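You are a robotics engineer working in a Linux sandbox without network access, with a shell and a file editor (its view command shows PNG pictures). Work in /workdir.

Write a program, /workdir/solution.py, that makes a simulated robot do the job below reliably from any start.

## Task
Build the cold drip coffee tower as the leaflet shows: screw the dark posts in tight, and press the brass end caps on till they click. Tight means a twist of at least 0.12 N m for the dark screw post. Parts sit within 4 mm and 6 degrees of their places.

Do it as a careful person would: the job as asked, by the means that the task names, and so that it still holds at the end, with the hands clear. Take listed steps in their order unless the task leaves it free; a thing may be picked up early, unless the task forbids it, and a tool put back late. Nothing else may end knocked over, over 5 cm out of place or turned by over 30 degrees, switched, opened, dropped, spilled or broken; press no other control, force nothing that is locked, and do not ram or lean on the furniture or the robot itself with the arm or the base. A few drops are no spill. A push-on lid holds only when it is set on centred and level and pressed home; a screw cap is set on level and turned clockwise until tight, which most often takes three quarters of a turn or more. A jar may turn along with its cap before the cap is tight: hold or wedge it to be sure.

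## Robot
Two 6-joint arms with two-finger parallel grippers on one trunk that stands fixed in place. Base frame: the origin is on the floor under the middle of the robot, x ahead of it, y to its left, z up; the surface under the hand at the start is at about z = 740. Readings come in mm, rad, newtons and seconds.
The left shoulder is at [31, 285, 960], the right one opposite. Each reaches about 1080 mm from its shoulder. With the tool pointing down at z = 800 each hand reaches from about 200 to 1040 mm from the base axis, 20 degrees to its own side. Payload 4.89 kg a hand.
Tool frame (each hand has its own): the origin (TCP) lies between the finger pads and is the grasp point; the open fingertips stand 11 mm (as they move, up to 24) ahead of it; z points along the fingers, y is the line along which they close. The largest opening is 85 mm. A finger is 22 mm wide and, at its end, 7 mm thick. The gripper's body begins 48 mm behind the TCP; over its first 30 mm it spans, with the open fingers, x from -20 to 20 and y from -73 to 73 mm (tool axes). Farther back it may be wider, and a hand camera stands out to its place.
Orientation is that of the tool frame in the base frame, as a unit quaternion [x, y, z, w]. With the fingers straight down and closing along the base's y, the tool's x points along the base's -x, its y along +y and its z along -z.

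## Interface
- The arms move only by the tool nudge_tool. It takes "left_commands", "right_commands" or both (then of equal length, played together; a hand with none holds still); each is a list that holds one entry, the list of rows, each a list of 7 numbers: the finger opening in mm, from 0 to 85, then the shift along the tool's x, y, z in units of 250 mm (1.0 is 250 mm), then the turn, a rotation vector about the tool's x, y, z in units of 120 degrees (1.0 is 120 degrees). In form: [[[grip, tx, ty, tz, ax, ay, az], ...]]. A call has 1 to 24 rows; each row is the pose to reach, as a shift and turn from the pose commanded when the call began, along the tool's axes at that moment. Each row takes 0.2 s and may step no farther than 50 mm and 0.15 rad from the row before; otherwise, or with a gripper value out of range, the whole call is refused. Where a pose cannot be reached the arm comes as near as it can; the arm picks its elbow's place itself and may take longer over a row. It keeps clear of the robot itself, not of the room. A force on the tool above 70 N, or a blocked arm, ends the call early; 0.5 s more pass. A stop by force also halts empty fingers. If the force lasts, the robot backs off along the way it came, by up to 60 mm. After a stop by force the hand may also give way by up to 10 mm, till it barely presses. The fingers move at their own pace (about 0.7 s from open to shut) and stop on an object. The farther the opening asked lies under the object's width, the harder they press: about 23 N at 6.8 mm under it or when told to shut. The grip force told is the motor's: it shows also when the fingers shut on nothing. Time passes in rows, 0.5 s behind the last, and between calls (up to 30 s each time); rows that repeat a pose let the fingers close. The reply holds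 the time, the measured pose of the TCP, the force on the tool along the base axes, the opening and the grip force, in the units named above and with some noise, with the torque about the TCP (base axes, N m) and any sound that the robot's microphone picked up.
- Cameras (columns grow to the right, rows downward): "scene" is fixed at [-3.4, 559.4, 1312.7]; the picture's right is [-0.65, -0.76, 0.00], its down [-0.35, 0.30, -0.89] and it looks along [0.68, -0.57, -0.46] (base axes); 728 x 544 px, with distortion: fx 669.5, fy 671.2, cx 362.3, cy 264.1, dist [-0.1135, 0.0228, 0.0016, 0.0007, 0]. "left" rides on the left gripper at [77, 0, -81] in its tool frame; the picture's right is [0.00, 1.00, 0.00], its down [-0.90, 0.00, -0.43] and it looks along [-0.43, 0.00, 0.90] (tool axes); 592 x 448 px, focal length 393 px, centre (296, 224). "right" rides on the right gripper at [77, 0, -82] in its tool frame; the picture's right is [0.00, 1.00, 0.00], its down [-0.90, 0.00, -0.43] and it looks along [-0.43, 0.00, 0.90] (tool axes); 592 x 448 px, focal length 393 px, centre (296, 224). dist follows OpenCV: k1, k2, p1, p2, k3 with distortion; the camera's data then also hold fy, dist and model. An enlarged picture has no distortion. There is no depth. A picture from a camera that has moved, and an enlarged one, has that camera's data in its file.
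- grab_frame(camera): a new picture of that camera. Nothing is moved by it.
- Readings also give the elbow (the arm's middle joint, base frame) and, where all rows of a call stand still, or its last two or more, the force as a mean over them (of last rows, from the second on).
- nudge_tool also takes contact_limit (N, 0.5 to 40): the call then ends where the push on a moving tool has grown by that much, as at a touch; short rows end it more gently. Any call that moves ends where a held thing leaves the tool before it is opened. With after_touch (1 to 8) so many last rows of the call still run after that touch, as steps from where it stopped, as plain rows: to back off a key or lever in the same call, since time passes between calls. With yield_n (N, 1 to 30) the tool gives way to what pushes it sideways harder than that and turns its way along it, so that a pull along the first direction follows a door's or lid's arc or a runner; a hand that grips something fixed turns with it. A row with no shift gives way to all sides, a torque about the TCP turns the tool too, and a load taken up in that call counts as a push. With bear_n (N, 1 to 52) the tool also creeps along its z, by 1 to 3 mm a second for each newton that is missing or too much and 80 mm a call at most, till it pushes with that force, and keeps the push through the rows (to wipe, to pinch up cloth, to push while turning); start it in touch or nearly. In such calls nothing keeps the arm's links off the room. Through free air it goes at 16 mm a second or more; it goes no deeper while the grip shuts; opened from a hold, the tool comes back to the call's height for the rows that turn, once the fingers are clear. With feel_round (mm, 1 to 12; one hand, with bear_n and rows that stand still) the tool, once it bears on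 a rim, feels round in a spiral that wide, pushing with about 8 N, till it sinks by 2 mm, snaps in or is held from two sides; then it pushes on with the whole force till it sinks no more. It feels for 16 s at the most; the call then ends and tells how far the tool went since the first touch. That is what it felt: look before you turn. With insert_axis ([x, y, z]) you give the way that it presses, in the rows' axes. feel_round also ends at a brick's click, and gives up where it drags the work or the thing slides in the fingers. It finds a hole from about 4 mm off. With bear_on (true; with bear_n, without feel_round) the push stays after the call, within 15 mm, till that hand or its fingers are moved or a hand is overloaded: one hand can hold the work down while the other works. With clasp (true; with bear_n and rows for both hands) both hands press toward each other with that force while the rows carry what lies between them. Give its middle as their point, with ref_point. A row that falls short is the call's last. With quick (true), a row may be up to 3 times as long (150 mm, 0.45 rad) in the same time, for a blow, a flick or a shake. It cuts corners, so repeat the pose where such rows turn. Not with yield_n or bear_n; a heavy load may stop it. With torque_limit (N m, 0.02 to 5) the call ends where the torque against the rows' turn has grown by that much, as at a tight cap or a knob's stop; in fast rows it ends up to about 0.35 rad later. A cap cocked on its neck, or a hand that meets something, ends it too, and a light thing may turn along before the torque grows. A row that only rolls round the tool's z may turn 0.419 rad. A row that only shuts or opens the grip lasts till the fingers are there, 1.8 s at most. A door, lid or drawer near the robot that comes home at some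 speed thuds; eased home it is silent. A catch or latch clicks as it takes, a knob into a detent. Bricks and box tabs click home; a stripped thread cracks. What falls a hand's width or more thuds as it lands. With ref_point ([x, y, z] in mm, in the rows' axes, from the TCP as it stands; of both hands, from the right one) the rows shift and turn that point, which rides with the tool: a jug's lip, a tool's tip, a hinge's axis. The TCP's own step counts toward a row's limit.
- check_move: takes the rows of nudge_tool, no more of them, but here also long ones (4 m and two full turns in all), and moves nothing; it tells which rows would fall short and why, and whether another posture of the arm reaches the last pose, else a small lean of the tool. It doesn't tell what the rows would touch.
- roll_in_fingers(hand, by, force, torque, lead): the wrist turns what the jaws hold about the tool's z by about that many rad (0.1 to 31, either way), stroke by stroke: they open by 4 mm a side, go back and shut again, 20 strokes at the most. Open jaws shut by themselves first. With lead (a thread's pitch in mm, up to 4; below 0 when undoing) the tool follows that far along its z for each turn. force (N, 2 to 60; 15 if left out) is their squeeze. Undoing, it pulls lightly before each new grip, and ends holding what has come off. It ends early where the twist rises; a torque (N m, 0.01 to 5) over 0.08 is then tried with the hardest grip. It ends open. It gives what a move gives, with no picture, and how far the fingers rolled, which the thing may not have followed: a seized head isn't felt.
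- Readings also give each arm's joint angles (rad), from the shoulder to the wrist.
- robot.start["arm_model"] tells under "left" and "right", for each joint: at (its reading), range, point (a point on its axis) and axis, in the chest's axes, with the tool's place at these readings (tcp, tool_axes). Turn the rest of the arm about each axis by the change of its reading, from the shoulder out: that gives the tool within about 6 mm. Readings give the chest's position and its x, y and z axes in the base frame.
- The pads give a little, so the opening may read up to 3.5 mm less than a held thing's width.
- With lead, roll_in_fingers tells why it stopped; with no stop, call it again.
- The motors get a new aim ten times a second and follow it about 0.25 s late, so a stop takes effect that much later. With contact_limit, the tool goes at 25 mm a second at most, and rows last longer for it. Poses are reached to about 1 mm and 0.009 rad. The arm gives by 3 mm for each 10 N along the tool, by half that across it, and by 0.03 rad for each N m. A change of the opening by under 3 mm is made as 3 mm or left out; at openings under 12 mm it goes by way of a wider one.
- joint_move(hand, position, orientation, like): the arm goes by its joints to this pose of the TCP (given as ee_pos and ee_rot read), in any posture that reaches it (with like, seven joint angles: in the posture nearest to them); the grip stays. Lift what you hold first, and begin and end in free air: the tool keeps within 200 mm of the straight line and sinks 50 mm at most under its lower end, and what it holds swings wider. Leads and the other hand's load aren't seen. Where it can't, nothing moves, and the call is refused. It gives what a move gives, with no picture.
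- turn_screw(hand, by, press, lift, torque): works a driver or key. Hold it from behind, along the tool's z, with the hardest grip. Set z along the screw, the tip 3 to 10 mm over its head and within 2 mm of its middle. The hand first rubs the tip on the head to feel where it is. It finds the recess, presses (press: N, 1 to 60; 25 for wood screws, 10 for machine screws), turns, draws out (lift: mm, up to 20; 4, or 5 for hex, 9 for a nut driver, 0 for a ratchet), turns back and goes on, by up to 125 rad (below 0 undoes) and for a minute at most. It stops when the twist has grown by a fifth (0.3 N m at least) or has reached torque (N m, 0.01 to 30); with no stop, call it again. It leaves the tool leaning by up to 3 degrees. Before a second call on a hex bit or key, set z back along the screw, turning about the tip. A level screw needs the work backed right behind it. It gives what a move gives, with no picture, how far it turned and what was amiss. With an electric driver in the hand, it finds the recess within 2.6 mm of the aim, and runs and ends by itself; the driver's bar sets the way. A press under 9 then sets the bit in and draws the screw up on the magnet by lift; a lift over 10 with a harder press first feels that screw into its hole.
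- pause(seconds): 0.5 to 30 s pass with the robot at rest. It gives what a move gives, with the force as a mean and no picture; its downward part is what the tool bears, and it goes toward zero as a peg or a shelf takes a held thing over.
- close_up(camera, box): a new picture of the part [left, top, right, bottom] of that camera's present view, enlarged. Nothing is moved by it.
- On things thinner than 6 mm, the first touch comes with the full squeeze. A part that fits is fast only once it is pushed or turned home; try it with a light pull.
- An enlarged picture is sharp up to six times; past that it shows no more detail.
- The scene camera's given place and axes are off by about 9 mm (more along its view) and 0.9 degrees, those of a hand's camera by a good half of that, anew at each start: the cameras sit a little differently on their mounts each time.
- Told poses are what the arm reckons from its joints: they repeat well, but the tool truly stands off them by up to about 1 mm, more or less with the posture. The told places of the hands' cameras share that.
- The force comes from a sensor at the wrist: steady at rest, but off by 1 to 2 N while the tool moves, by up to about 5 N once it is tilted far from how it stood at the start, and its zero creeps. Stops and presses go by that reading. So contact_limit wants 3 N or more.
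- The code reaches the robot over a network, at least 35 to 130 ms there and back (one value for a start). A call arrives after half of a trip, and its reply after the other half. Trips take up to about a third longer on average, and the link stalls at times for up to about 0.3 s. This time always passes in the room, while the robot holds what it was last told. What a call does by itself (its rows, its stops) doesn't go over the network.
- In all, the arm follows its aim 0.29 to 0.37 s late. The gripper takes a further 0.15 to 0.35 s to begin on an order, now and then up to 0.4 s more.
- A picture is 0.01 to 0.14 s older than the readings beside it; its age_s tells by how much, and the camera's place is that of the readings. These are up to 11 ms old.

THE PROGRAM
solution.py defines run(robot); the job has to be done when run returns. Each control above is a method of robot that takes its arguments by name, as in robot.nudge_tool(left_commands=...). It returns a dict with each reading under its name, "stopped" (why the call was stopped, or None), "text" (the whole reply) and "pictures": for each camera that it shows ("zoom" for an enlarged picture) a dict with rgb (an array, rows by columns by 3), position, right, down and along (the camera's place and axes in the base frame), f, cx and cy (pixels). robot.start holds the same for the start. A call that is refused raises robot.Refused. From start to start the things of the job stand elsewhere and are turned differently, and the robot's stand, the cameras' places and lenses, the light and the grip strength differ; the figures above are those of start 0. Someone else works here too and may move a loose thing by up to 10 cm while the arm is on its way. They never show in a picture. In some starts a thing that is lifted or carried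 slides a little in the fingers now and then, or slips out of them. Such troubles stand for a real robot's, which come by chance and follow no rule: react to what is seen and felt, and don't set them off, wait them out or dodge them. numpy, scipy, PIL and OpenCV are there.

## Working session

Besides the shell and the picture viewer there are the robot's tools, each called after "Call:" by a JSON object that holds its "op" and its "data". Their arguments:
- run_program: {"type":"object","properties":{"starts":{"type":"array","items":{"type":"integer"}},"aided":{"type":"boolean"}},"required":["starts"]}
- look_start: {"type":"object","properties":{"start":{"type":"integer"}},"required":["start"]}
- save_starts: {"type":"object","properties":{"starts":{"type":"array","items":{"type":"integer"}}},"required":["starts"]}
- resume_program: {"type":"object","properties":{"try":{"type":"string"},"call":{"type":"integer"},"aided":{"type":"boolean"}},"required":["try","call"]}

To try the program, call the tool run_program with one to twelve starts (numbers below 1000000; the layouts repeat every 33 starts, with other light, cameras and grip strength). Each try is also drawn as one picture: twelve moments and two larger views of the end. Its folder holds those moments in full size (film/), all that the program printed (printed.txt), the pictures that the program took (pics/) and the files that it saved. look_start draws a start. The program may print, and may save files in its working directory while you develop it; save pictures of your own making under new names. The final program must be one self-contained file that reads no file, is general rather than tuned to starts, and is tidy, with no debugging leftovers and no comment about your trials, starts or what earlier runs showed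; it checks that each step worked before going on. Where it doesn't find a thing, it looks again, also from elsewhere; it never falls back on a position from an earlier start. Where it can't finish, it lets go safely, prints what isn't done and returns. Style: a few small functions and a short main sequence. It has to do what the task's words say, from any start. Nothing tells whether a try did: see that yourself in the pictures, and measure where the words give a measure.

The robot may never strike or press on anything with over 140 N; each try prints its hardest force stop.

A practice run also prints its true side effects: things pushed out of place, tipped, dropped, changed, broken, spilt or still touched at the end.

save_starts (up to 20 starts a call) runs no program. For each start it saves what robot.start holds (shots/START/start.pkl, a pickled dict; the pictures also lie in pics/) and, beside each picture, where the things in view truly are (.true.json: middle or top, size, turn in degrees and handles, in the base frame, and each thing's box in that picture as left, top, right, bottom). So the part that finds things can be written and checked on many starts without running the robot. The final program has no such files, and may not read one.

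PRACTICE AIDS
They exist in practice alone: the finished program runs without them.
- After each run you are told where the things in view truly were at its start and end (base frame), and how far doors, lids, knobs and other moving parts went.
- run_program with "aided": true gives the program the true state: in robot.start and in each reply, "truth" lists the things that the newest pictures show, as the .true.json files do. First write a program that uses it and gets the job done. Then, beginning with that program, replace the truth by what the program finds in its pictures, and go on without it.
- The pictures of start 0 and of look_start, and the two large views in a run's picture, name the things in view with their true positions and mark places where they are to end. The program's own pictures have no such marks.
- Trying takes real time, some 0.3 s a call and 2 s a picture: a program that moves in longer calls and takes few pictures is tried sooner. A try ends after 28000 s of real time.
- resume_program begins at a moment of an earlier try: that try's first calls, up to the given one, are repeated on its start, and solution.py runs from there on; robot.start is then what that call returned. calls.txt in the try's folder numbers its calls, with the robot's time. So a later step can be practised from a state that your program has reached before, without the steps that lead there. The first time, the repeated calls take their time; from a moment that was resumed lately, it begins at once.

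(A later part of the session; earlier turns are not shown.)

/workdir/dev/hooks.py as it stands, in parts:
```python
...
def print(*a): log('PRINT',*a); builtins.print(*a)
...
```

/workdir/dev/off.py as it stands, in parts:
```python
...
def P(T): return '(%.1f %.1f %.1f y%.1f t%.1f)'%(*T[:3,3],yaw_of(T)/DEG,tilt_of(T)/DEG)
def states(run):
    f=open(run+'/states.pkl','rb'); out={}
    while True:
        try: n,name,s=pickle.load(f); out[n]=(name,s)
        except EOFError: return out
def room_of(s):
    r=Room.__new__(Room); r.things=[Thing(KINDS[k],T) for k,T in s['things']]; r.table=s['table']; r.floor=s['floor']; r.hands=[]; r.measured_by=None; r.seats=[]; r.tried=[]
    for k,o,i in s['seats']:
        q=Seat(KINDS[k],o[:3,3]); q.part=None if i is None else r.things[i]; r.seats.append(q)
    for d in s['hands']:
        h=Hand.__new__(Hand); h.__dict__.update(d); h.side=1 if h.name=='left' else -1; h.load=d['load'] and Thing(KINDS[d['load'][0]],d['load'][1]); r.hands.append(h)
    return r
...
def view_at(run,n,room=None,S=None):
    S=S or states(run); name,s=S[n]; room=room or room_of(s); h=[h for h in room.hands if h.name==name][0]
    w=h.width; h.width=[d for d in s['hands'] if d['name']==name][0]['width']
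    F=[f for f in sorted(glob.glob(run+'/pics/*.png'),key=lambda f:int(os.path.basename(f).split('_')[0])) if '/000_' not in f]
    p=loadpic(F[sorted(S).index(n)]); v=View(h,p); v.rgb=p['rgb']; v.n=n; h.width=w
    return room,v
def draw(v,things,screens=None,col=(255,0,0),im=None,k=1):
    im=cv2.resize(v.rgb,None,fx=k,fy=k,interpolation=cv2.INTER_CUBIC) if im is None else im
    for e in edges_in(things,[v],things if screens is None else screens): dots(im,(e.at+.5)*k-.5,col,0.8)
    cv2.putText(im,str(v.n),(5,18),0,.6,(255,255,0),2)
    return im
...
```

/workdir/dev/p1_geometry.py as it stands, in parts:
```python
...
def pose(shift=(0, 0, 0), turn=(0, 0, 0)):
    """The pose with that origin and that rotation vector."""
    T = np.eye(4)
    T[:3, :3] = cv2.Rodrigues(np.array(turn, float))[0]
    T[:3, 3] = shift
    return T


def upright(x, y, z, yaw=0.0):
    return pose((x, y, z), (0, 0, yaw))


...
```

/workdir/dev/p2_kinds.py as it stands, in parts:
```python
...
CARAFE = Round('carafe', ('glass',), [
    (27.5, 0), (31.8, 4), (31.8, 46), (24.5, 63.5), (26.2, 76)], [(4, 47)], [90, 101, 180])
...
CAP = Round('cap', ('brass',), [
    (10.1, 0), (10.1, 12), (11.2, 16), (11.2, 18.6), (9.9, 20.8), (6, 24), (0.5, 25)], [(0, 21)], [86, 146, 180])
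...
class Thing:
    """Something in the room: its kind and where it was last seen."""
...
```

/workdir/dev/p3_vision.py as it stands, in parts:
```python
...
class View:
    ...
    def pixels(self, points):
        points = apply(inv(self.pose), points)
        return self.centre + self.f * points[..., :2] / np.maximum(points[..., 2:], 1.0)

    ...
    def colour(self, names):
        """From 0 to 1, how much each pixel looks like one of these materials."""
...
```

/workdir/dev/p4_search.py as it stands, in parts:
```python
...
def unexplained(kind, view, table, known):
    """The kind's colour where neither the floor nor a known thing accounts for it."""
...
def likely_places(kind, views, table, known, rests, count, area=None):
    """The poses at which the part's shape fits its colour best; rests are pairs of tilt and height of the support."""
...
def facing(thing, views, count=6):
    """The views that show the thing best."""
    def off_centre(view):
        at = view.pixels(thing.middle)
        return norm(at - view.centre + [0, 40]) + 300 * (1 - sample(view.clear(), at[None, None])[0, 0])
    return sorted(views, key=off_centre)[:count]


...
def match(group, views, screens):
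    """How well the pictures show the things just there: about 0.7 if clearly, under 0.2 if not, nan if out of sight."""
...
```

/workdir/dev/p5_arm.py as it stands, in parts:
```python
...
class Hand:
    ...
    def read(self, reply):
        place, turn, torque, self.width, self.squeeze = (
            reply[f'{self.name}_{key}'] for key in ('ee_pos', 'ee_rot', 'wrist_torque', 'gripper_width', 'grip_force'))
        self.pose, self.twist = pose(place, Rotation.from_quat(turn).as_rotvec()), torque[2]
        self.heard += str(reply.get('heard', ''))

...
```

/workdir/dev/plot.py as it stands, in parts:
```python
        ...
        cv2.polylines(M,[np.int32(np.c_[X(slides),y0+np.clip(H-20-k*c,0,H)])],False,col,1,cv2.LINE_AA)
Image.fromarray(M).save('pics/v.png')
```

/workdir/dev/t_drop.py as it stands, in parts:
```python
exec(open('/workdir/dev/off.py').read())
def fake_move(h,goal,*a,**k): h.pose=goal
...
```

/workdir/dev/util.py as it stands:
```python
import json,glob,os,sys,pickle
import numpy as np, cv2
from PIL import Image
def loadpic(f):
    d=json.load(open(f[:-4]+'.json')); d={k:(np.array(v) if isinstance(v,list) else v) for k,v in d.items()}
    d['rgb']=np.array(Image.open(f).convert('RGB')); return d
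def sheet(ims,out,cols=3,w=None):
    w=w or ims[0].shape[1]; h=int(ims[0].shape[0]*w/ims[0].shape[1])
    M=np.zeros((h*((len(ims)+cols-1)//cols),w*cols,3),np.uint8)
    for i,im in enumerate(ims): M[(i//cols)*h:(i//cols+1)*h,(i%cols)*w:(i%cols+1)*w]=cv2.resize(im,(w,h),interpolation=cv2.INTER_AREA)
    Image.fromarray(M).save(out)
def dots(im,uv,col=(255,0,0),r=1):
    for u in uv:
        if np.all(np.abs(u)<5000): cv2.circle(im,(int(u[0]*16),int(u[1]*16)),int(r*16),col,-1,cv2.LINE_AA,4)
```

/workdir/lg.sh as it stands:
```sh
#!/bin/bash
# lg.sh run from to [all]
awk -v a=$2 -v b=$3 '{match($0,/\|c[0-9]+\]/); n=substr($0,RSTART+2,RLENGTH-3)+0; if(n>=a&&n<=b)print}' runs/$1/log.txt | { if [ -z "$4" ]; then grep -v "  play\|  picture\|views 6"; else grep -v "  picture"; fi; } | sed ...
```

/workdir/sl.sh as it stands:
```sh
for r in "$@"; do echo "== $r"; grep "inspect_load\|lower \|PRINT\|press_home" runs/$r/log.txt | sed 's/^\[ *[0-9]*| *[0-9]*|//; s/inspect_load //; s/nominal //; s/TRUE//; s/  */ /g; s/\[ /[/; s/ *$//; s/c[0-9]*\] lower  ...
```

Call:
{"op": "run_program", "data": {"starts": [4,2,19,31], "aided": true}}

```text
start 4: the program ran to its end; ended at 2084 s after 735 calls; force stops 0; side effects: none; picture: runs/019_start4/film.png
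truly, at the start (base frame, mm): drip tower base middle [569.0, -48.0, 750.0], turned 116.0 degrees; pale long post middle [817.0, 188.0, 838.0], turned -91.0 degrees; pale long post middle [815.0, 132.0, 838.0], turned -91.0 degrees; pale long post middle [814.0, 76.0, 838.0], turned -91.0 degrees; pale long post middle [812.0, 20.0, 838.0], turned -91.0 degrees; tower plate middle [522.0, 182.0, 759.0], turned -92.0 degrees; tower plate middle [540.0, -270.0, 759.0], turned -90.0 degrees; coffee carafe middle [650.0, -509.0, 778.0], turned -135.0 degrees; glass funnel middle [816.0, -182.0, 783.0], turned 14.0 degrees; coffee basket middle [641.0, -222.0, 775.0], turned 179.0 degrees; drip screen middle [517.0, -400.0, 751.0], turned 12.0 degrees; water globe middle [836.0, -344.0, 803.0], turned 164.0 degrees; globe lid middle [542.0, -489.0, 757.0], turned 146.0 degrees; dark screw post middle [757.0, 189.0, 821.0], turned -91.0 degrees; brass end cap middle [624.0, 200.0, 752.0], turned -126.0 degrees; dark screw post middle [755.0, 133.0, 821.0], turned -91.0 degrees
truly, at the end (base frame, mm): drip tower base middle [570.0, -42.0, 750.0], turned 113.0 degrees; pale long post middle [557.0, -126.0, 954.0], turned -124.0 degrees; pale long post middle [582.0, 42.0, 954.0], turned -104.0 degrees; pale long post middle [639.0, -90.0, 954.0], turned -118.0 degrees; pale long post middle [500.0, 6.0, 954.0], turned -82.0 degrees; tower plate middle [570.0, -43.0, 1015.0], turned -67.0 degrees; tower plate middle [570.0, -42.0, 870.0], turned -67.0 degrees; coffee carafe middle [571.0, -42.0, 794.0], turned -97.0 degrees; glass funnel middle [570.0, -43.0, 888.0], turned 38.0 degrees; coffee basket middle [570.0, -43.0, 914.0], turned -158.0 degrees; drip screen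 middle [569.0, -43.0, 951.0], turned 50.0 degrees; water globe middle [570.0, -42.0, 1043.0], turned -172.0 degrees; globe lid middle [571.0, -42.0, 1116.0], turned -161.0 degrees; dark screw post middle [500.0, 6.0, 821.0], turned -109.0 degrees; brass end cap middle [557.0, -126.0, 1033.0], turned -145.0 degrees; dark screw post middle [557.0, -126.0, 821.0], turned -77.0 degrees
Trouble: the part slipped out of the fingers.
Trouble: the part slipped out of the fingers.
The tower is built.

start 2: the program ran to its end; ended at 1856 s after 689 calls; force stops 0; side effects: dt high1 on the floor; picture: runs/019_start2/film.png
truly, at the start (base frame, mm): drip tower base middle [767.0, -46.0, 750.0], turned -109.0 degrees; pale long post middle [806.0, 283.0, 838.0], turned -89.0 degrees; pale long post middle [807.0, 227.0, 838.0], turned -89.0 degrees; pale long post middle [808.0, 171.0, 838.0], turned -89.0 degrees; pale long post middle [808.0, 115.0, 838.0], turned -89.0 degrees; tower plate middle [581.0, 163.0, 759.0], turned -87.0 degrees; tower plate middle [577.0, -286.0, 759.0], turned -79.0 degrees; coffee carafe middle [888.0, -341.0, 778.0], turned -113.0 degrees; glass funnel middle [800.0, -533.0, 783.0], turned 65.0 degrees; coffee basket middle [545.0, -589.0, 775.0], turned -108.0 degrees; drip screen middle [617.0, -5.0, 751.0], turned -4.0 degrees; water globe middle [690.0, -527.0, 803.0], turned 137.0 degrees; globe lid middle [572.0, -467.0, 757.0], turned 176.0 degrees; dark screw post middle [746.0, 283.0, 821.0], turned -89.0 degrees; brass end cap middle [542.0, 321.0, 752.0], turned -69.0 degrees; dark screw post middle [747.0, 227.0, 821.0], turned -89.0 degrees
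truly, at the end (base frame, mm): drip tower base middle [766.0, -49.0, 750.0], turned -110.0 degrees; pale long post middle [833.0, 3.0, 954.0], turned -96.0 degrees; pale long post middle [321.0, -4.0, 11.0], turned 105.0 degrees; pale long post middle [749.0, 35.0, 954.0], turned -95.0 degrees; pale long post middle [783.0, -132.0, 954.0], turned -110.0 degrees; tower plate middle [766.0, -49.0, 870.0], turned -110.0 degrees; tower plate middle [577.0, -286.0, 759.0], turned -79.0 degrees; coffee carafe middle [767.0, -49.0, 794.0], turned -103.0 degrees; glass funnel middle [766.0, -48.0, 888.0], turned 104.0 degrees; coffee basket middle [766.0, -47.0, 914.0], turned -52.0 degrees; drip screen middle [766.0, -46.0, 951.0], turned 0.0 degrees; water globe middle [690.0, -527.0, 803.0], turned 137.0 degrees; globe lid middle [572.0, -467.0, 757.0], turned 176.0 degrees; dark screw post middle [699.0, -101.0, 821.0], turned -125.0 degrees; brass end cap middle [542.0, 321.0, 752.0], turned -69.0 degrees; dark screw post middle [749.0, 34.0, 821.0], turned -81.0 degrees
Trouble: the part slipped out of the fingers.
Trouble: the pale post is not seen in its place.
Trouble: the part slipped out of the fingers.
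Trouble: the pale post can not be brought to its place.
Trouble: the pale post can not be brought to its place.
Not built in: pale post, plate, cap, cap, cap, cap, globe, lid.

start 19: the program ran to its end; ended at 1429 s after 519 calls; force stops 0; side effects: none; picture: runs/019_start19/film.png
truly, at the start (base frame, mm): drip tower base middle [837.0, -52.0, 750.0], turned 6.0 degrees; pale long post middle [873.0, 285.0, 838.0], turned -81.0 degrees; pale long post middle [882.0, 229.0, 838.0], turned -81.0 degrees; pale long post middle [890.0, 174.0, 838.0], turned -81.0 degrees; pale long post middle [899.0, 119.0, 838.0], turned -81.0 degrees; tower plate middle [682.0, 141.0, 759.0], turned -87.0 degrees; tower plate middle [721.0, -270.0, 759.0], turned -78.0 degrees; coffee carafe middle [864.0, -428.0, 778.0], turned -84.0 degrees; glass funnel middle [667.0, -84.0, 783.0], turned 161.0 degrees; coffee basket middle [711.0, -438.0, 775.0], turned -161.0 degrees; drip screen middle [901.0, -517.0, 751.0], turned 14.0 degrees; water globe middle [985.0, -322.0, 803.0], turned -177.0 degrees; globe lid middle [586.0, -475.0, 757.0], turned -107.0 degrees; dark screw post middle [813.0, 275.0, 821.0], turned -81.0 degrees; brass end cap middle [723.0, 315.0, 752.0], turned 27.0 degrees; dark screw post middle [822.0, 220.0, 821.0], turned -81.0 degrees
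truly, at the end (base frame, mm): drip tower base middle [833.0, -50.0, 750.0], turned 6.0 degrees; pale long post middle [873.0, 285.0, 838.0], turned -81.0 degrees; pale long post middle [882.0, 229.0, 838.0], turned -81.0 degrees; pale long post middle [890.0, 174.0, 838.0], turned -81.0 degrees; pale long post middle [899.0, 119.0, 838.0], turned -81.0 degrees; tower plate middle [682.0, 141.0, 759.0], turned -87.0 degrees; tower plate middle [721.0, -270.0, 759.0], turned -78.0 degrees; coffee carafe middle [864.0, -428.0, 778.0], turned -84.0 degrees; glass funnel middle [667.0, -84.0, 783.0], turned 161.0 degrees; coffee basket middle [711.0, -438.0, 775.0], turned -161.0 degrees; drip screen middle [901.0, -517.0, 751.0], turned 14.0 degrees; water globe middle [985.0, -322.0, 803.0], turned -177.0 degrees; globe lid middle [586.0, -475.0, 757.0], turned -107.0 degrees; dark screw post middle [757.0, -14.0, 821.0], turned -93.0 degrees; brass end cap middle [723.0, 315.0, 752.0], turned 27.0 degrees; dark screw post middle [767.0, -103.0, 821.0], turned -95.0 degrees
Trouble: no carafe is to be found.
Trouble: the carafe can not be brought to its place.
Trouble: the carafe can not be brought to its place.
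Trouble: the carafe can not be brought to its place.
Not built in: carafe, plate, funnel, basket, screen, pale post, pale post, pale post, pale post, plate, cap, cap, cap, cap, globe, lid.

start 31: the program ran to its end; ended at 1554 s after 546 calls; force stops 0; side effects: none; picture: runs/019_start31/film.png
truly, at the start (base frame, mm): drip tower base middle [877.0, -123.0, 750.0], turned 164.0 degrees; pale long post middle [978.0, 236.0, 838.0], turned -110.0 degrees; pale long post middle [959.0, 183.0, 838.0], turned -110.0 degrees; pale long post middle [940.0, 131.0, 838.0], turned -110.0 degrees; pale long post middle [921.0, 78.0, 838.0], turned -110.0 degrees; tower plate middle [711.0, 113.0, 759.0], turned -81.0 degrees; tower plate middle [670.0, -311.0, 759.0], turned -96.0 degrees; coffee carafe middle [913.0, -518.0, 778.0], turned 64.0 degrees; glass funnel middle [865.0, -133.0, 799.0], turned 3.0 degrees; coffee basket middle [720.0, -469.0, 775.0], turned 143.0 degrees; drip screen middle [948.0, -335.0, 751.0], turned -49.0 degrees; water globe middle [854.0, -397.0, 811.0], turned -87.0 degrees; globe lid middle [662.0, -631.0, 757.0], turned -130.0 degrees; dark screw post middle [922.0, 256.0, 821.0], turned -110.0 degrees; brass end cap middle [656.0, 261.0, 752.0], turned -108.0 degrees; dark screw post middle [903.0, 204.0, 821.0], turned -110.0 degrees
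truly, at the end (base frame, mm): drip tower base middle [877.0, -122.0, 750.0], turned 163.0 degrees; pale long post middle [978.0, 236.0, 838.0], turned -110.0 degrees; pale long post middle [959.0, 183.0, 838.0], turned -110.0 degrees; pale long post middle [940.0, 131.0, 838.0], turned -110.0 degrees; pale long post middle [921.0, 78.0, 838.0], turned -110.0 degrees; tower plate middle [711.0, 113.0, 759.0], turned -81.0 degrees; tower plate middle [670.0, -311.0, 759.0], turned -96.0 degrees; coffee carafe middle [913.0, -518.0, 778.0], turned 64.0 degrees; glass funnel middle [848.0, -308.0, 801.0], turned -38.0 degrees; coffee basket middle [720.0, -469.0, 775.0], turned 143.0 degrees; drip screen middle [948.0, -335.0, 751.0], turned -49.0 degrees; water globe middle [854.0, -397.0, 811.0], turned -87.0 degrees; globe lid middle [662.0, -631.0, 757.0], turned -130.0 degrees; dark screw post middle [821.0, -58.0, 821.0], turned -87.0 degrees; brass end cap middle [656.0, 261.0, 752.0], turned -108.0 degrees; dark screw post middle [933.0, -185.0, 821.0], turned -120.0 degrees
Trouble: the right hand fell short.
Trouble: the right hand fell short.
Trouble: the dark post can not be brought to its place.
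Trouble: the dark post can not be brought to its place.
Trouble: the dark post can not be brought to its place.
Trouble: the dark post can not be brought to its place.
Not built in: dark post, carafe, plate, funnel, basket, screen, pale post, pale post, pale post, pale post, plate, cap, cap, cap, cap, globe, lid.
```

```bash
cd /workdir; ./sl.sh 019_start4 019_start2; for r in 4 2; do echo; grep -B3 -A0 "slipped" runs/019_start$r/log.txt | cut -c1-190; done
```

```text
== 019_start4
c69] dark post slid 0.0 H -0.6 |119 dark post slid -0.0 H 13.4 |125 dark post slid 13.5 H -0.2 |174 dark post slid -0.0 [-1.2 -0.2 0.4] t0 H -0.7 |228 dark post slid -0.0 [-0.8 -0.2 -0.8] t1 H 0.1 |282 carafe slid -0.0 [0.6 0.9 0. ] t0 H -0.4 |305 plate slid 0.5 [1.7 0.4 -0.5] t0 H 0.0 |328 funnel slid -0.0 [0. 0.2 -0.5] t0 H 0.1 |348 basket slid 0.0 [-1.6 -0.8 -0.4] t0 H 0.3 |368 screen slid 0.5 [-0.8 -0.3 -1.1] t0 H 0.4 |387 pale post slid 24.5 [1.9 0.1 -26.2] t2 H 17.2 |393 pale post slid 24.5 [2.2 0.6 -25.8] t2 H 17.0 |398 pale post slid 24.5 [1.8 -0. -25.9] t2 H 17.0 |405 pale post slid 24.5 [1.6 0.3 -25.9] t2 H 2.0 |421 pale post slid -0.0 [1.5 -1.2 0.4] t0 H 0.2 |441 PRINT Trouble: the part slipped out of the fingers. |496 pale post slid -0.0 [0.5 -0.3 -0.3] t0 H -0.3 |519 pale post slid 0.5 [-1. -0.8 0.6] t0 H -0.5 |540 plate slid -0.0 [1.6 -0.2 -0.3] t0 H -1.1 |561 cap slid -0.0 H 1.0 P True |579 PRINT Trouble: the part slipped out of the fingers. |634 cap slid -0.0 H 0.1 P True |658 cap slid -0.0 [1.4 -0.2 -0.5] t0 H 0.6 P True |682 cap slid -0.0 H 0.7 P True |707 globe slid -0.0 [-0.8 -0.1 0.3] t0 H 0.3 |727 lid slid -0.0 [0.4 0.7 -0.8] t1 H 0.6 |735 PRINT The tower is built. 
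== 019_start2
c69] dark post slid -0.0 H -0.7 |126 dark post slid -0.0 H 0.0 |176 dark post slid -0.0 [1.4 1. 0.4] t1 H -1.0 |226 dark post slid -0.0 [0.2 -1. -0.2] t0 H -0.6 |278 carafe slid -0.5 [2. -1.2 -0.2] t0 H 0.7 |298 plate slid 4.0 [0.6 -0.5 -5.1] t0 H 0.9 |321 funnel slid -0.0 [0.2 0.1 -0.7] t1 H 0.8 |341 basket slid -0.5 [1.2 -0.4 -0.6] t0 H 1.5 |360 PRINT Trouble: the part slipped out of the fingers. |413 screen slid 3.5 [1.3 -0. -4. ] t1 H 0.1 |435 pale post slid 0.5 [-3.1 0.3 -0.3] t0 H 0.4 |457 pale post slid 0.5 [0.5 -0.2 -0.4] t0 H -0.2 |476 pale post slid -0.0 [-2.3 2.4 -0.1] t1 H 0.5 |496 pale post slid 9.5 H 24.0 |503 pale post slid 4.5 H 29.0 |510 pale post slid 23.5 H 9.8 |517 pale post slid 33.5 H -0.1 |523 PRINT Trouble: the pale post is not seen in its place. |576 PRINT Trouble: the part slipped out of the fingers. |614 PRINT Trouble: the pale post can not be brought to its place. |651 PRINT Trouble: the pale post can not be brought to its place. |689 PRINT Not built in: pale post, plate, cap, cap, cap, cap, globe, lid. 

[ 686|1390|c439]   play l 8  (813.9 186.1 919.9 y-2 t-0) err [-0.5  0.  -0.2] g18 w22.0 sq18 [1.4, 0.4, -1.7] tw 0.03  
[ 688|1395|c440]   play l 14  (814.2 185.8 1074.4 y-2 t-0) err [ 0.3 -0.3 -0.3] g18 w22.0 sq18 [1.1, 0.3, -1.7] tw 0.04  
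[ 689|1396|c441]   play l 17  (769.7 132.8 1073.9 y-7 t-0) err [ 84.1 102.6  -0.7] g18 w18.0 sq0 [1.2, 0.6, -0.4] tw 0.05 thud ng left the tool; the commanded pose is now the measured one
[ 689|1396|c441] PRINT Trouble: the part slipped out of the fingers.
--
[ 882|1725|c577]   play l 1  (516.5 353.8 771.3 y15 t-0) err [-0.1 -0.1  0.1] g19 w22.0 sq19 [1.0, -0.4, -0.4] tw 0.05  
[ 883|1725|c578]   picture left 578
[ 884|1726|c579]   play l 8  (515.5 353.4 795.8 y15 t-0) err [ -1.   -0.4 -10.5] g19 w18.4 sq0 [1.6, 0.2, -1.1] tw 0.03  ng left the tool; the commanded pose is now the measured one
[ 884|1726|c579] PRINT Trouble: the part slipped out of the fingers.

[ 572|1179|c358]   picture right 358
[ 572|1182|c359]   play r 8  (616.2 -5.1 813.9 y30 t0) err [ 0.1  0.1 -0.6] g8 w12.1 sq19 [0.7, 0.5, -1.8] tw -0.02  
[ 574|1185|c360]   play r 17  (617.4 -5.2 934.3 y30 t0) err [  1.2  -0.1 -79. ] g8 w8.1 sq0 [0.6, 0.1, -0.5] tw -0.01  ng left the tool; the commanded pose is now the measured one
[ 574|1185|c360] PRINT Trouble: the part slipped out of the fingers.
--
[ 796|1610|c574]   play r 3  (573.8 -54.7 804.4 y160 t-29) err [-0.  -0.6  0. ] g18 w22.0 sq17 [0.0, 0.4, 0.4] tw -0.05  
[ 798|1614|c575]   play r 20  (574.5 -54.1 908.5 y92 t15) err [ 0.7  0.3 -0. ] g18 w22.0 sq17 [-0.1, -1.1, 0.1] tw -0.01  
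[ 800|1619|c576]   play r 20  (574.4 -54.1 1012.3 y25 t60) err [ 0.6  0.  -0.4] g18 w18.0 sq0 [0.9, 0.3, 3.3] tw 0.0 thud ng left the tool; the commanded pose is now the measured one
[ 800|1619|c576] PRINT Trouble: the part slipped out of the fingers.
```

```bash
cd /workdir; grep "find\|best_plan\|PRINT\|calib" runs/019_start19/log.txt | cut -c1-190 | tail -22; echo; W=190 ./lg.sh 019_start31 60 260 | grep -v "follow\|inspect" | tail -24
```

```text
[ 666|1357|c481] best_plan  NONE 
[ 666|1357|c481] best_plan  NONE 
[ 666|1357|c481] best_plan  NONE 
[ 666|1357|c481] best_plan  NONE 
[ 666|1357|c481] best_plan  NONE 
[ 666|1357|c481] best_plan  NONE 
[ 666|1357|c481] best_plan  NONE 
[ 666|1357|c481] best_plan  NONE 
[ 666|1357|c481] best_plan  NONE 
[ 666|1357|c481] best_plan  NONE 
[ 666|1357|c481] best_plan  NONE 
[ 666|1357|c481] best_plan  NONE 
[ 666|1357|c481] best_plan  NONE 
[ 666|1357|c481] best_plan  NONE 
[ 666|1357|c481] best_plan  NONE 
[ 666|1357|c481] best_plan  NONE 
[ 666|1357|c481] best_plan  NONE 
[ 666|1357|c481] best_plan  NONE 
[ 666|1357|c481] best_plan  NONE 
[ 666|1357|c481] PRINT Trouble: the carafe can not be brought to its place.
[ 695|1420|c518] best_plan funnel cost 0.2 right w56 hc0.0 from (666.6 -84.0 740.0 y0.0 t0.0) pick (666.6 -84.0 803.2 y15 t15) lift 35 place (833.0 -50.5 908.2 y6 t15) drop 45 stroke 0.0 1.3
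[ 697|1429|c519] PRINT Not built in: carafe, plate, funnel, basket, screen, pale post, pale post, pale post, pale post, plate, cap, cap, cap, cap, globe, lid.

c72] lower high -0.7 
c130] screw_tight done twist 0.31 
c133] install DONE dark post (959.1 -99.9 752.0 y-15.8 t0.0) 1.0s
c133] best_plan dark post cost 4.8 right w22 hc0.0 from (904.2 202.6 752.0 y69.9 t0.0) pick (898.3 197.6 851.5 y40 t45) lift 35 place (930.5 -193.2 851.5 y59 t45) drop 35 stroke 1.8 2.0s
c139] PRINT Trouble: the right hand fell short.
c178] find funnel (866.7 -134.8 756.0 y-15.9 t0.0) 0.57 17.8s
c178] best_plan screen cost 4.5 right w12 hc3.2 from (948.2 -335.7 740.0 y0.0 t0.0) pick (945.1 -332.5 778.7 y-45 t15) lift 35 place (873.1 -122.1 977.7 y-16 t15) drop 35 stroke 0.0 
c178] in_the_way funnel 
c178] best_plan funnel cost 0.2 right w56 hc0.0 from (866.7 -134.8 756.0 y-15.9 t0.0) pick (866.7 -134.8 819.2 y-16 t-0) lift 35 place (848.7 -308.8 819.2 y-57 t-0) drop 65 stroke 0.0 
c195] lower high 2.0 
c197] set_aside funnel True 1.5s
c197] best_plan dark post cost 6.2 right w22 hc0.2 from (904.4 202.7 752.0 y69.9 t0.0) pick (898.4 197.7 861.7 y40 t45) lift 35 place (927.4 -190.1 861.7 y29 t45) drop 35 stroke 1.3 3.3s
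c205] PRINT Trouble: the right hand fell short.
c244] find funnel (848.6 -308.9 756.0 y93.4 t0.0) 0.53 16.2s
c244] best_plan screen cost 6.4 right w12 hc3.2 from (948.2 -335.6 740.0 y0.0 t0.0) pick (946.0 -331.8 778.7 y-60 t15) lift 35 place (873.1 -122.1 977.7 y-16 t15) drop 35 stroke 0.0 1.1s
c244] best_plan funnel cost 1.7 right w56 hc0.0 from (848.6 -308.9 756.0 y93.4 t0.0) pick (848.7 -309.0 819.2 y-42 t15) lift 65 place (877.4 -123.4 908.2 y-31 t15) drop 45 stroke 0.0 
c244] best_plan dark post cost 7.6 right w22 hc0.2 from (904.1 202.7 752.0 y69.9 t0.0) pick (898.1 197.6 861.7 y40 t45) lift 35 place (927.5 -190.2 861.7 y29 t45) drop 35 stroke 1.3 4.6s
```

```bash
cd /workdir; grep -v NONE runs/019_start19/log.txt | grep "find\|calib\|follow carafe\|PRINT" | cut -c1-150 | grep -v "post\|cap"; grep "find.*NONE" runs/019_start19/log.txt; echo; grep "find\|follow funnel\|calib" runs/019_start31/log.txt | grep "funnel\|globe\|calib" | cut -c1-170; W=200 ./lg.sh 019_start31 134 139 all; W=200 ./lg.sh 019_start31 199 205 all;  grep -v NONE runs/019_start31/log.txt | tail -n +330 | grep "best_plan dark\|PRINT\|DONE\|set_aside" | cut -c1-200
```

```text
[  38|  57|c38] calibrate left [ 2.4  5.5 -4.7] [ 0.09 -0.52  0.4 ] 
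[  39|  57|c38] calibrate right [ 0.9  4.4 -5.7] [-0.29  0.17 -0.15] 
[  40|  57|c38] calibrate left [ 2.7  5.7 -4.7] [ 0.11 -0.55  0.41] 
[  41|  57|c38] calibrate right [ 0.9  4.4 -5.7] [-0.28  0.17 -0.15] 
[  49|  57|c38] find leaflet (1139.3 -360.5 868.6 y0.3 t60.0) 0.80 3.3s
[  51|  57|c38] find rack (855.3 196.6 740.0 y-80.9 t0.0) 0.80 1.3s
[  63|  57|c38] find stand (875.2 -272.0 740.0 y-90.0 t0.0) 0.76 1.8s
[  65|  57|c38] find basket (710.5 -437.7 740.0 y0.0 t0.0) 0.71 
[  93|  57|c38] find globe (985.0 -321.5 740.0 y0.0 t0.0) 0.71 2.3s
[  95|  57|c38] find funnel (666.9 -83.8 740.0 y0.0 t0.0) 0.77 1.7s
[  96|  57|c38] find lid (585.5 -474.5 740.0 y0.0 t0.0) 0.86 
[  97|  57|c38] find screen (901.1 -516.5 740.0 y0.0 t0.0) 0.92 
[ 131| 142|c75] find carafe (1123.7 -535.7 740.0 y0.0 t0.0) 0.65 2.4s
[ 138| 160|c83] calibrate right [ 1.   4.5 -5.6] [-0.28  0.14 -0.15] 1.8s
[ 147| 182|c92] calibrate left [ 2.6  5.9 -4.7] [ 0.11 -0.56  0.39] 1.6s
[ 151| 182|c92]  follow carafe 1 views 6 score 0.62 moved [-0.  -4.3  0. ] [0. 0. 0.] (1123.7 -540.0 740.0 y0.0 t0.0) 
[ 519|1084|c329] PRINT Trouble: no carafe is to be found.
[ 602|1228|c407] find carafe (1236.5 -530.1 765.3 y-103.7 t83.7) 0.75 6.4s
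[ 605|1228|c407] PRINT Trouble: the carafe can not be brought to its place.
[ 634|1294|c444]  follow carafe 1 views 6 score nan moved [0. 0. 0.] [0. 0. 0.] (1236.5 -530.1 765.3 y-103.7 t83.7) 
[ 636|1294|c444] PRINT Trouble: the carafe can not be brought to its place.
[ 664|1357|c481]  follow carafe 1 views 6 score nan moved [0. 0. 0.] [0. 0. 0.] (1236.5 -530.1 765.3 y-103.7 t83.7) 
[ 666|1357|c481] PRINT Trouble: the carafe can not be brought to its place.
[ 694|1420|c518]  follow carafe 1 views 6 score nan moved [0. 0. 0.] [0. 0. 0.] (1236.5 -530.1 765.3 y-103.7 t83.7) 
[  91|  57|c38] find carafe NONE 16.7s
[ 569|1151|c370] find carafe NONE 17.5s

[  37|  58|c38] calibrate left [-0.1  4.  10.1] [-0.17 -0.11  0.19] 
[  38|  58|c38] calibrate right [ 1.8 -4.5 -1.8] [-0.06 -0.26  0.14] 
[  39|  58|c38] calibrate left [ 0.1  4.  10.2] [-0.17 -0.13  0.18] 
[  40|  58|c38] calibrate right [ 1.8 -4.6 -1.8] [-0.08 -0.26  0.14] 
[  79|  58|c38] find globe (853.6 -397.6 748.0 y93.3 t0.0) 0.65 
[ 100|  58|c38] find funnel (864.9 -134.8 760.0 y0.0 t0.0) 0.55 17.9s
[ 118| 106|c47] calibrate right [ 2.  -4.2 -1.7] [-0.04 -0.26  0.13] 1.1s
[ 125| 127|c56] calibrate left [ 1.6  3.8 10.7] [-0.17 -0.24  0.16] 
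[ 128| 127|c56]  follow funnel 1 views 6 score 0.54 moved [-0.3  0.4  0. ] [0. 0. 0.] (864.6 -134.4 760.0 y0.0 t0.0) TRUE[ 0.4  1.4 -4. ] t0
[ 295| 477|c178] find funnel (866.7 -134.8 756.0 y-15.9 t0.0) 0.57 17.8s
[ 305| 510|c182]  follow funnel 1 views 1 score 0.84 moved [-1.6  0.9  0. ] [ 0.  0. -0.] (865.0 -133.9 756.0 y-15.9 t0.0) TRUE[-0.   0.9  0. ] t0
[ 357| 618|c244]  follow funnel 1 views 6 score 0.60 moved [-0.4 -0.2  0. ] [-0.  0. -0.] (848.1 -309.1 758.0 y-56.6 t0.2) TRUE[-0.1  1.   0. ] t0
[ 373| 618|c244] find funnel (848.6 -308.9 756.0 y93.4 t0.0) 0.53 16.2s
[ 669|1268|c434]  follow funnel 1 views 6 score 0.55 moved [0.1 0.  0. ] [ 0.  0. -0.] (848.7 -308.9 756.0 y93.4 t0.0) TRUE[-0.7  0.9  2. ] t0
[ 699|1268|c434] find globe (853.6 -397.5 748.0 y93.3 t0.0) 0.62 27.5s
[ 718|1268|c434] find funnel (848.7 -308.9 756.0 y93.3 t0.0) 0.55 18.0s
[ 779|1355|c471]  follow funnel 1 views 6 score 0.53 moved [0. 0. 0.] [0. 0. 0.] (848.7 -308.9 756.0 y93.3 t0.0) TRUE[-0.7  0.9  2. ] t0
[ 798|1355|c471] find funnel (848.7 -308.9 756.0 y93.4 t0.0) 0.53 18.3s
[ 859|1442|c508]  follow funnel 1 views 6 score 0.56 moved [-0.1  0.1  0. ] [0. 0. 0.] (848.7 -308.9 756.0 y93.4 t0.0) TRUE[-0.7  0.9  2. ] t0
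[ 881|1442|c508] find funnel (848.7 -308.8 756.0 y93.3 t0.0) 0.56 17.8s
[ 939|1528|c545]  follow funnel 1 views 6 score 0.55 moved [0. 0. 0.] [ 0.  0. -0.] (848.7 -308.8 756.0 y93.3 t0.0) TRUE[-0.7  0.8  2. ] t0
[ 956|1528|c545] find funnel (848.7 -308.8 756.0 y93.3 t0.0) 0.54 16.6s
c134] play r 1 (920.2 -94.6 902.2 y-5 t30) err [ 0.1 0. -0.1] g35 w34.4 sq0 [0.1, 1.2, 0.5] tw -0.05 
c135] play r 4 (920.3 -94.5 961.8 y-5 t30) err [ 0.1 0.1 -0.4] g35 w34.4 sq0 [0.2, 1.9, 0.3] tw -0.09 
c136] play r 9 (859.9 165.5 961.7 y40 t45) err [-0.4 -0.3 -0.5] g35 w34.4 sq0 [0.4, 1.1, 0.2] tw 0.03 
c137] play r 4 (860.7 166.2 907.0 y40 t46) err [0.4 0.4 6. ] g35 w34.4 sq0 [-0.4, 1.9, 8.8] tw -0.04 
c138] play r 3 (860.1 166.1 906.7 y41 t45) err [-0.2 0.3 5.7] g35 w34.8 sq1 [-0.7, 2.0, 16.0] tw -0.01 
c139] play r 3 (860.1 166.1 906.6 y40 t46) err [-0.2 0.3 5.6] g35 w34.8 sq1 [-1.5, 1.9, 25.2] tw -0.01 
c139] PRINT Trouble: the right hand fell short.
c199] follow base 2 0.89 moved [-0. 0.1 0. ] (877.3 -123.2 740.0 y-15.9 t0.0) TRUE[-0.3 1.2 0. ] t0
c200] play r 1 (807.9 -122.4 976.0 y0 t0) err [0. 0. 0.1] g35 w34.8 sq0 [0.6, -0.1, 0.9] tw 0.0 
c201] play r 11 (860.2 165.7 911.7 y40 t45) err [-0.2 -0.2 0.6] g35 w35.2 sq0 [0.5, 1.2, 0.4] tw 0.02 
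c202] follow dark post 1 0.67 moved [0.3 1.8 0. ] (904.7 204.5 752.0 y69.9 t0.0) TRUE[-1.7 -0.5 0. ] t0
c203] play r 4 (874.5 178.9 906.1 y41 t46) err [ 0.2 -0.2 12.6] g35 w35.6 sq1 [1.2, 2.3, 19.1] tw 0.06 
c204] play r 3 (875.1 180.2 905.8 y41 t46) err [ 0.8 1.1 12.3] g35 w36.0 sq2 [2.7, 3.1, 35.9] tw 0.17 
c205] play r 3 (873.3 179.3 905.7 y41 t46) err [-1. 0.2 12.2] g35 w36.4 sq4 [2.3, 3.7, 52.2] tw 0.15 
c205] PRINT Trouble: the right hand fell short.
[ 381| 618|c244] best_plan dark post cost 7.6 right w22 hc0.2 from (904.1 202.7 752.0 y69.9 t0.0) pick (898.1 197.6 861.7 y40 t45) lift 35 place (927.5 -190.2 861.7 y29 t45) drop 35 stroke 1.3 4.6s
[ 509| 942|c333] install DONE dark post (935.3 -186.5 752.0 y-16.0 t0.0) 1.6s
[ 510| 942|c333] best_plan dark post cost 2.1 left w22 hc0.0 from (923.5 255.0 752.0 y69.9 t0.0) pick (920.7 254.5 844.2 y10 t15) lift 35 place (819.1 -61.8 844.2 y29 t15) drop 35 stroke 2.1 1.0s
[ 606|1178|c393] install DONE dark post (823.1 -59.3 752.0 y-16.6 t0.0) 1.3s
[ 634|1178|c393] set_aside dark post False 21.5s
[ 634|1178|c393] PRINT Trouble: the dark post can not be brought to its place.
[ 746|1268|c434] set_aside dark post False 21.6s
[ 746|1268|c434] PRINT Trouble: the dark post can not be brought to its place.
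[ 826|1355|c471] set_aside dark post False 21.5s
[ 826|1355|c471] PRINT Trouble: the dark post can not be brought to its place.
[ 909|1442|c508] set_aside dark post False 21.7s
[ 909|1442|c508] PRINT Trouble: the dark post can not be brought to its place.
[ 964|1554|c546] PRINT Not built in: dark post, carafe, plate, funnel, basket, screen, pale post, pale post, pale post, pale post, plate, cap, cap, cap, cap, globe, lid.
```

```bash
cd /workdir; cat > dev/sv.py <<'E'
# sv.py run after n1 n2 ... : pictures n drawn with the world known at picture 'after'
exec(open('/workdir/dev/off.py').read())
run='runs/'+sys.argv[1]; S=states(run); ns=sorted(S); room=room_of(S[min(n for n in ns if n>=int(sys.argv[2]))][1]); ims=[]
for a in sys.argv[3:]:
    if a.startswith('@'):
        p=np.array([*map(float,a[1:].split(',')),780]); k=ns.index(min(n for n in ns if n>=int(sys.argv[2])))
        V=[view_at(run,n,room,S)[1] for n in ns[max(0,k-26):k]]
        ims+=[draw(v,room.things) for v in facing(Thing(CAP,pose(p)),V,3)]
    else: ims.append(draw(view_at(run,int(a),room,S)[1],room.things))
sheet(ims,'pics/v.png',3,592)
E
python dev/sv.py 019_start19 60 @864,-428; cp pics/v.png pics/v1.png; python dev/sv.py 019_start31 57 @900,200; python -c "
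from PIL import Image
a,b=Image.open('pics/v1.png'),Image.open('pics/v.png'); c=Image.new('RGB',(a.width,a.height*2)); c.paste(a); c.paste(b,(0,a.height)); c.save('pics/v.png')"; grep "find.*post\|find rack" runs/019_start31/log.txt | cut -c1-100
```

```text
[  50|  58|c38] find rack (922.2 165.8 740.0 y69.9 t0.0) 0.78 1.2s
[  51|  58|c38] find dark post (923.7 254.1 752.0 y69.9 t0.0) 0.66 
[  52|  58|c38] find pale post (979.6 234.0 760.0 y69.9 t0.0) 0.77 
[  54|  58|c38] find dark post (865.4 97.2 752.0 y69.9 t0.0) 0.66 
[  55|  58|c38] find pale post (921.8 76.6 760.0 y69.9 t0.0) 0.75 
[  56|  58|c38] find dark post (904.4 201.8 752.0 y69.9 t0.0) 0.66 
[  57|  58|c38] find pale post (941.2 129.0 760.0 y69.9 t0.0) 0.71 
[  69|  58|c38] find dark post (778.7 37.7 749.3 y-83.3 t90.2) 0.86 6.1s
[  70|  58|c38] find pale post (960.2 181.5 760.0 y69.9 t0.0) 0.70 
```

View /workdir/pics/v.png

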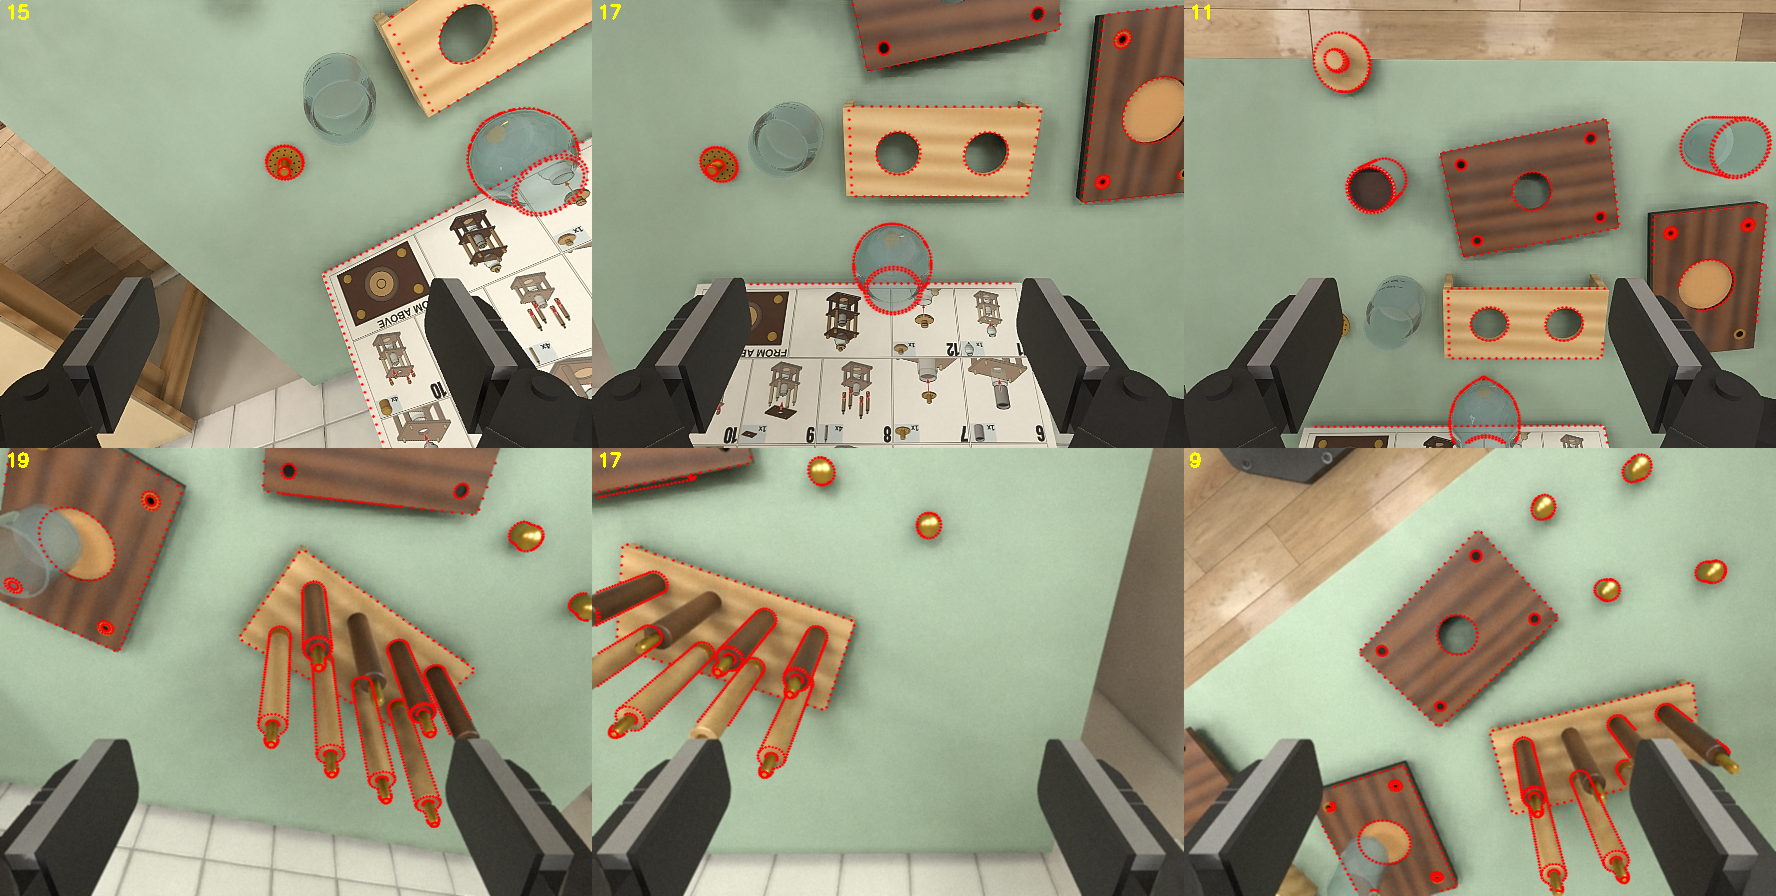

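```bash
cd /workdir; cat > dev/t_b.py <<'E'
exec(open('/workdir/dev/off.py').read())
run='runs/019_start19'; S=states(run); ns=sorted(S); room=room_of(S[ns[18]][1])
V=[view_at(run,n,room,S)[1] for n in ns[:18]]
t=Thing(CARAFE,upright(864,-428,740)); F=facing(t,V,6); known=room.things
print(match([t],F,known)); print(room.table.round())
ims=[np.dstack([255*unexplained(CARAFE,v,room.table,known),255*v.colour(('table',)),v.rgb[...,0]/2]).astype(np.uint8) for v in F]
L=likely_places(CARAFE,V,room.table,known,CARAFE.rests,20); print([P(T) for T in L])
for v in F:
    u=v.pixels(t.middle).astype(int); 
    if (u>10).all() and u[0]<580 and u[1]<440: print((v.chroma-v.hand.table_tint)[u[1]-8:u[1]+8,u[0]-8:u[0]+8].mean((0,1)).round(3))
sheet(ims,'pics/v.png',3,480)
E
python dev/t_b.py
```

```text
0.801500686579245
[[ 584. -728.  740.]
 [1236. -728.  740.]
 [1236.  628.  740.]
 [ 584.  628.  740.]]
['(1228.0 -592.0 740.0 y0.0 t0.0)', '(1204.0 -584.0 740.0 y0.0 t0.0)', '(1184.0 -576.0 740.0 y0.0 t0.0)', '(1224.0 -572.0 740.0 y0.0 t0.0)', '(1160.0 -568.0 740.0 y0.0 t0.0)', '(1140.0 -560.0 740.0 y0.0 t0.0)', '(1200.0 -560.0 740.0 y0.0 t0.0)', '(1180.0 -556.0 740.0 y0.0 t0.0)']
[-0.     0.023 -0.143]
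[-0.007  0.022 -0.227]
[-0.017  0.043 -0.246]
[-0.04   0.043 -0.253]
[-0.039  0.065 -0.172]
```

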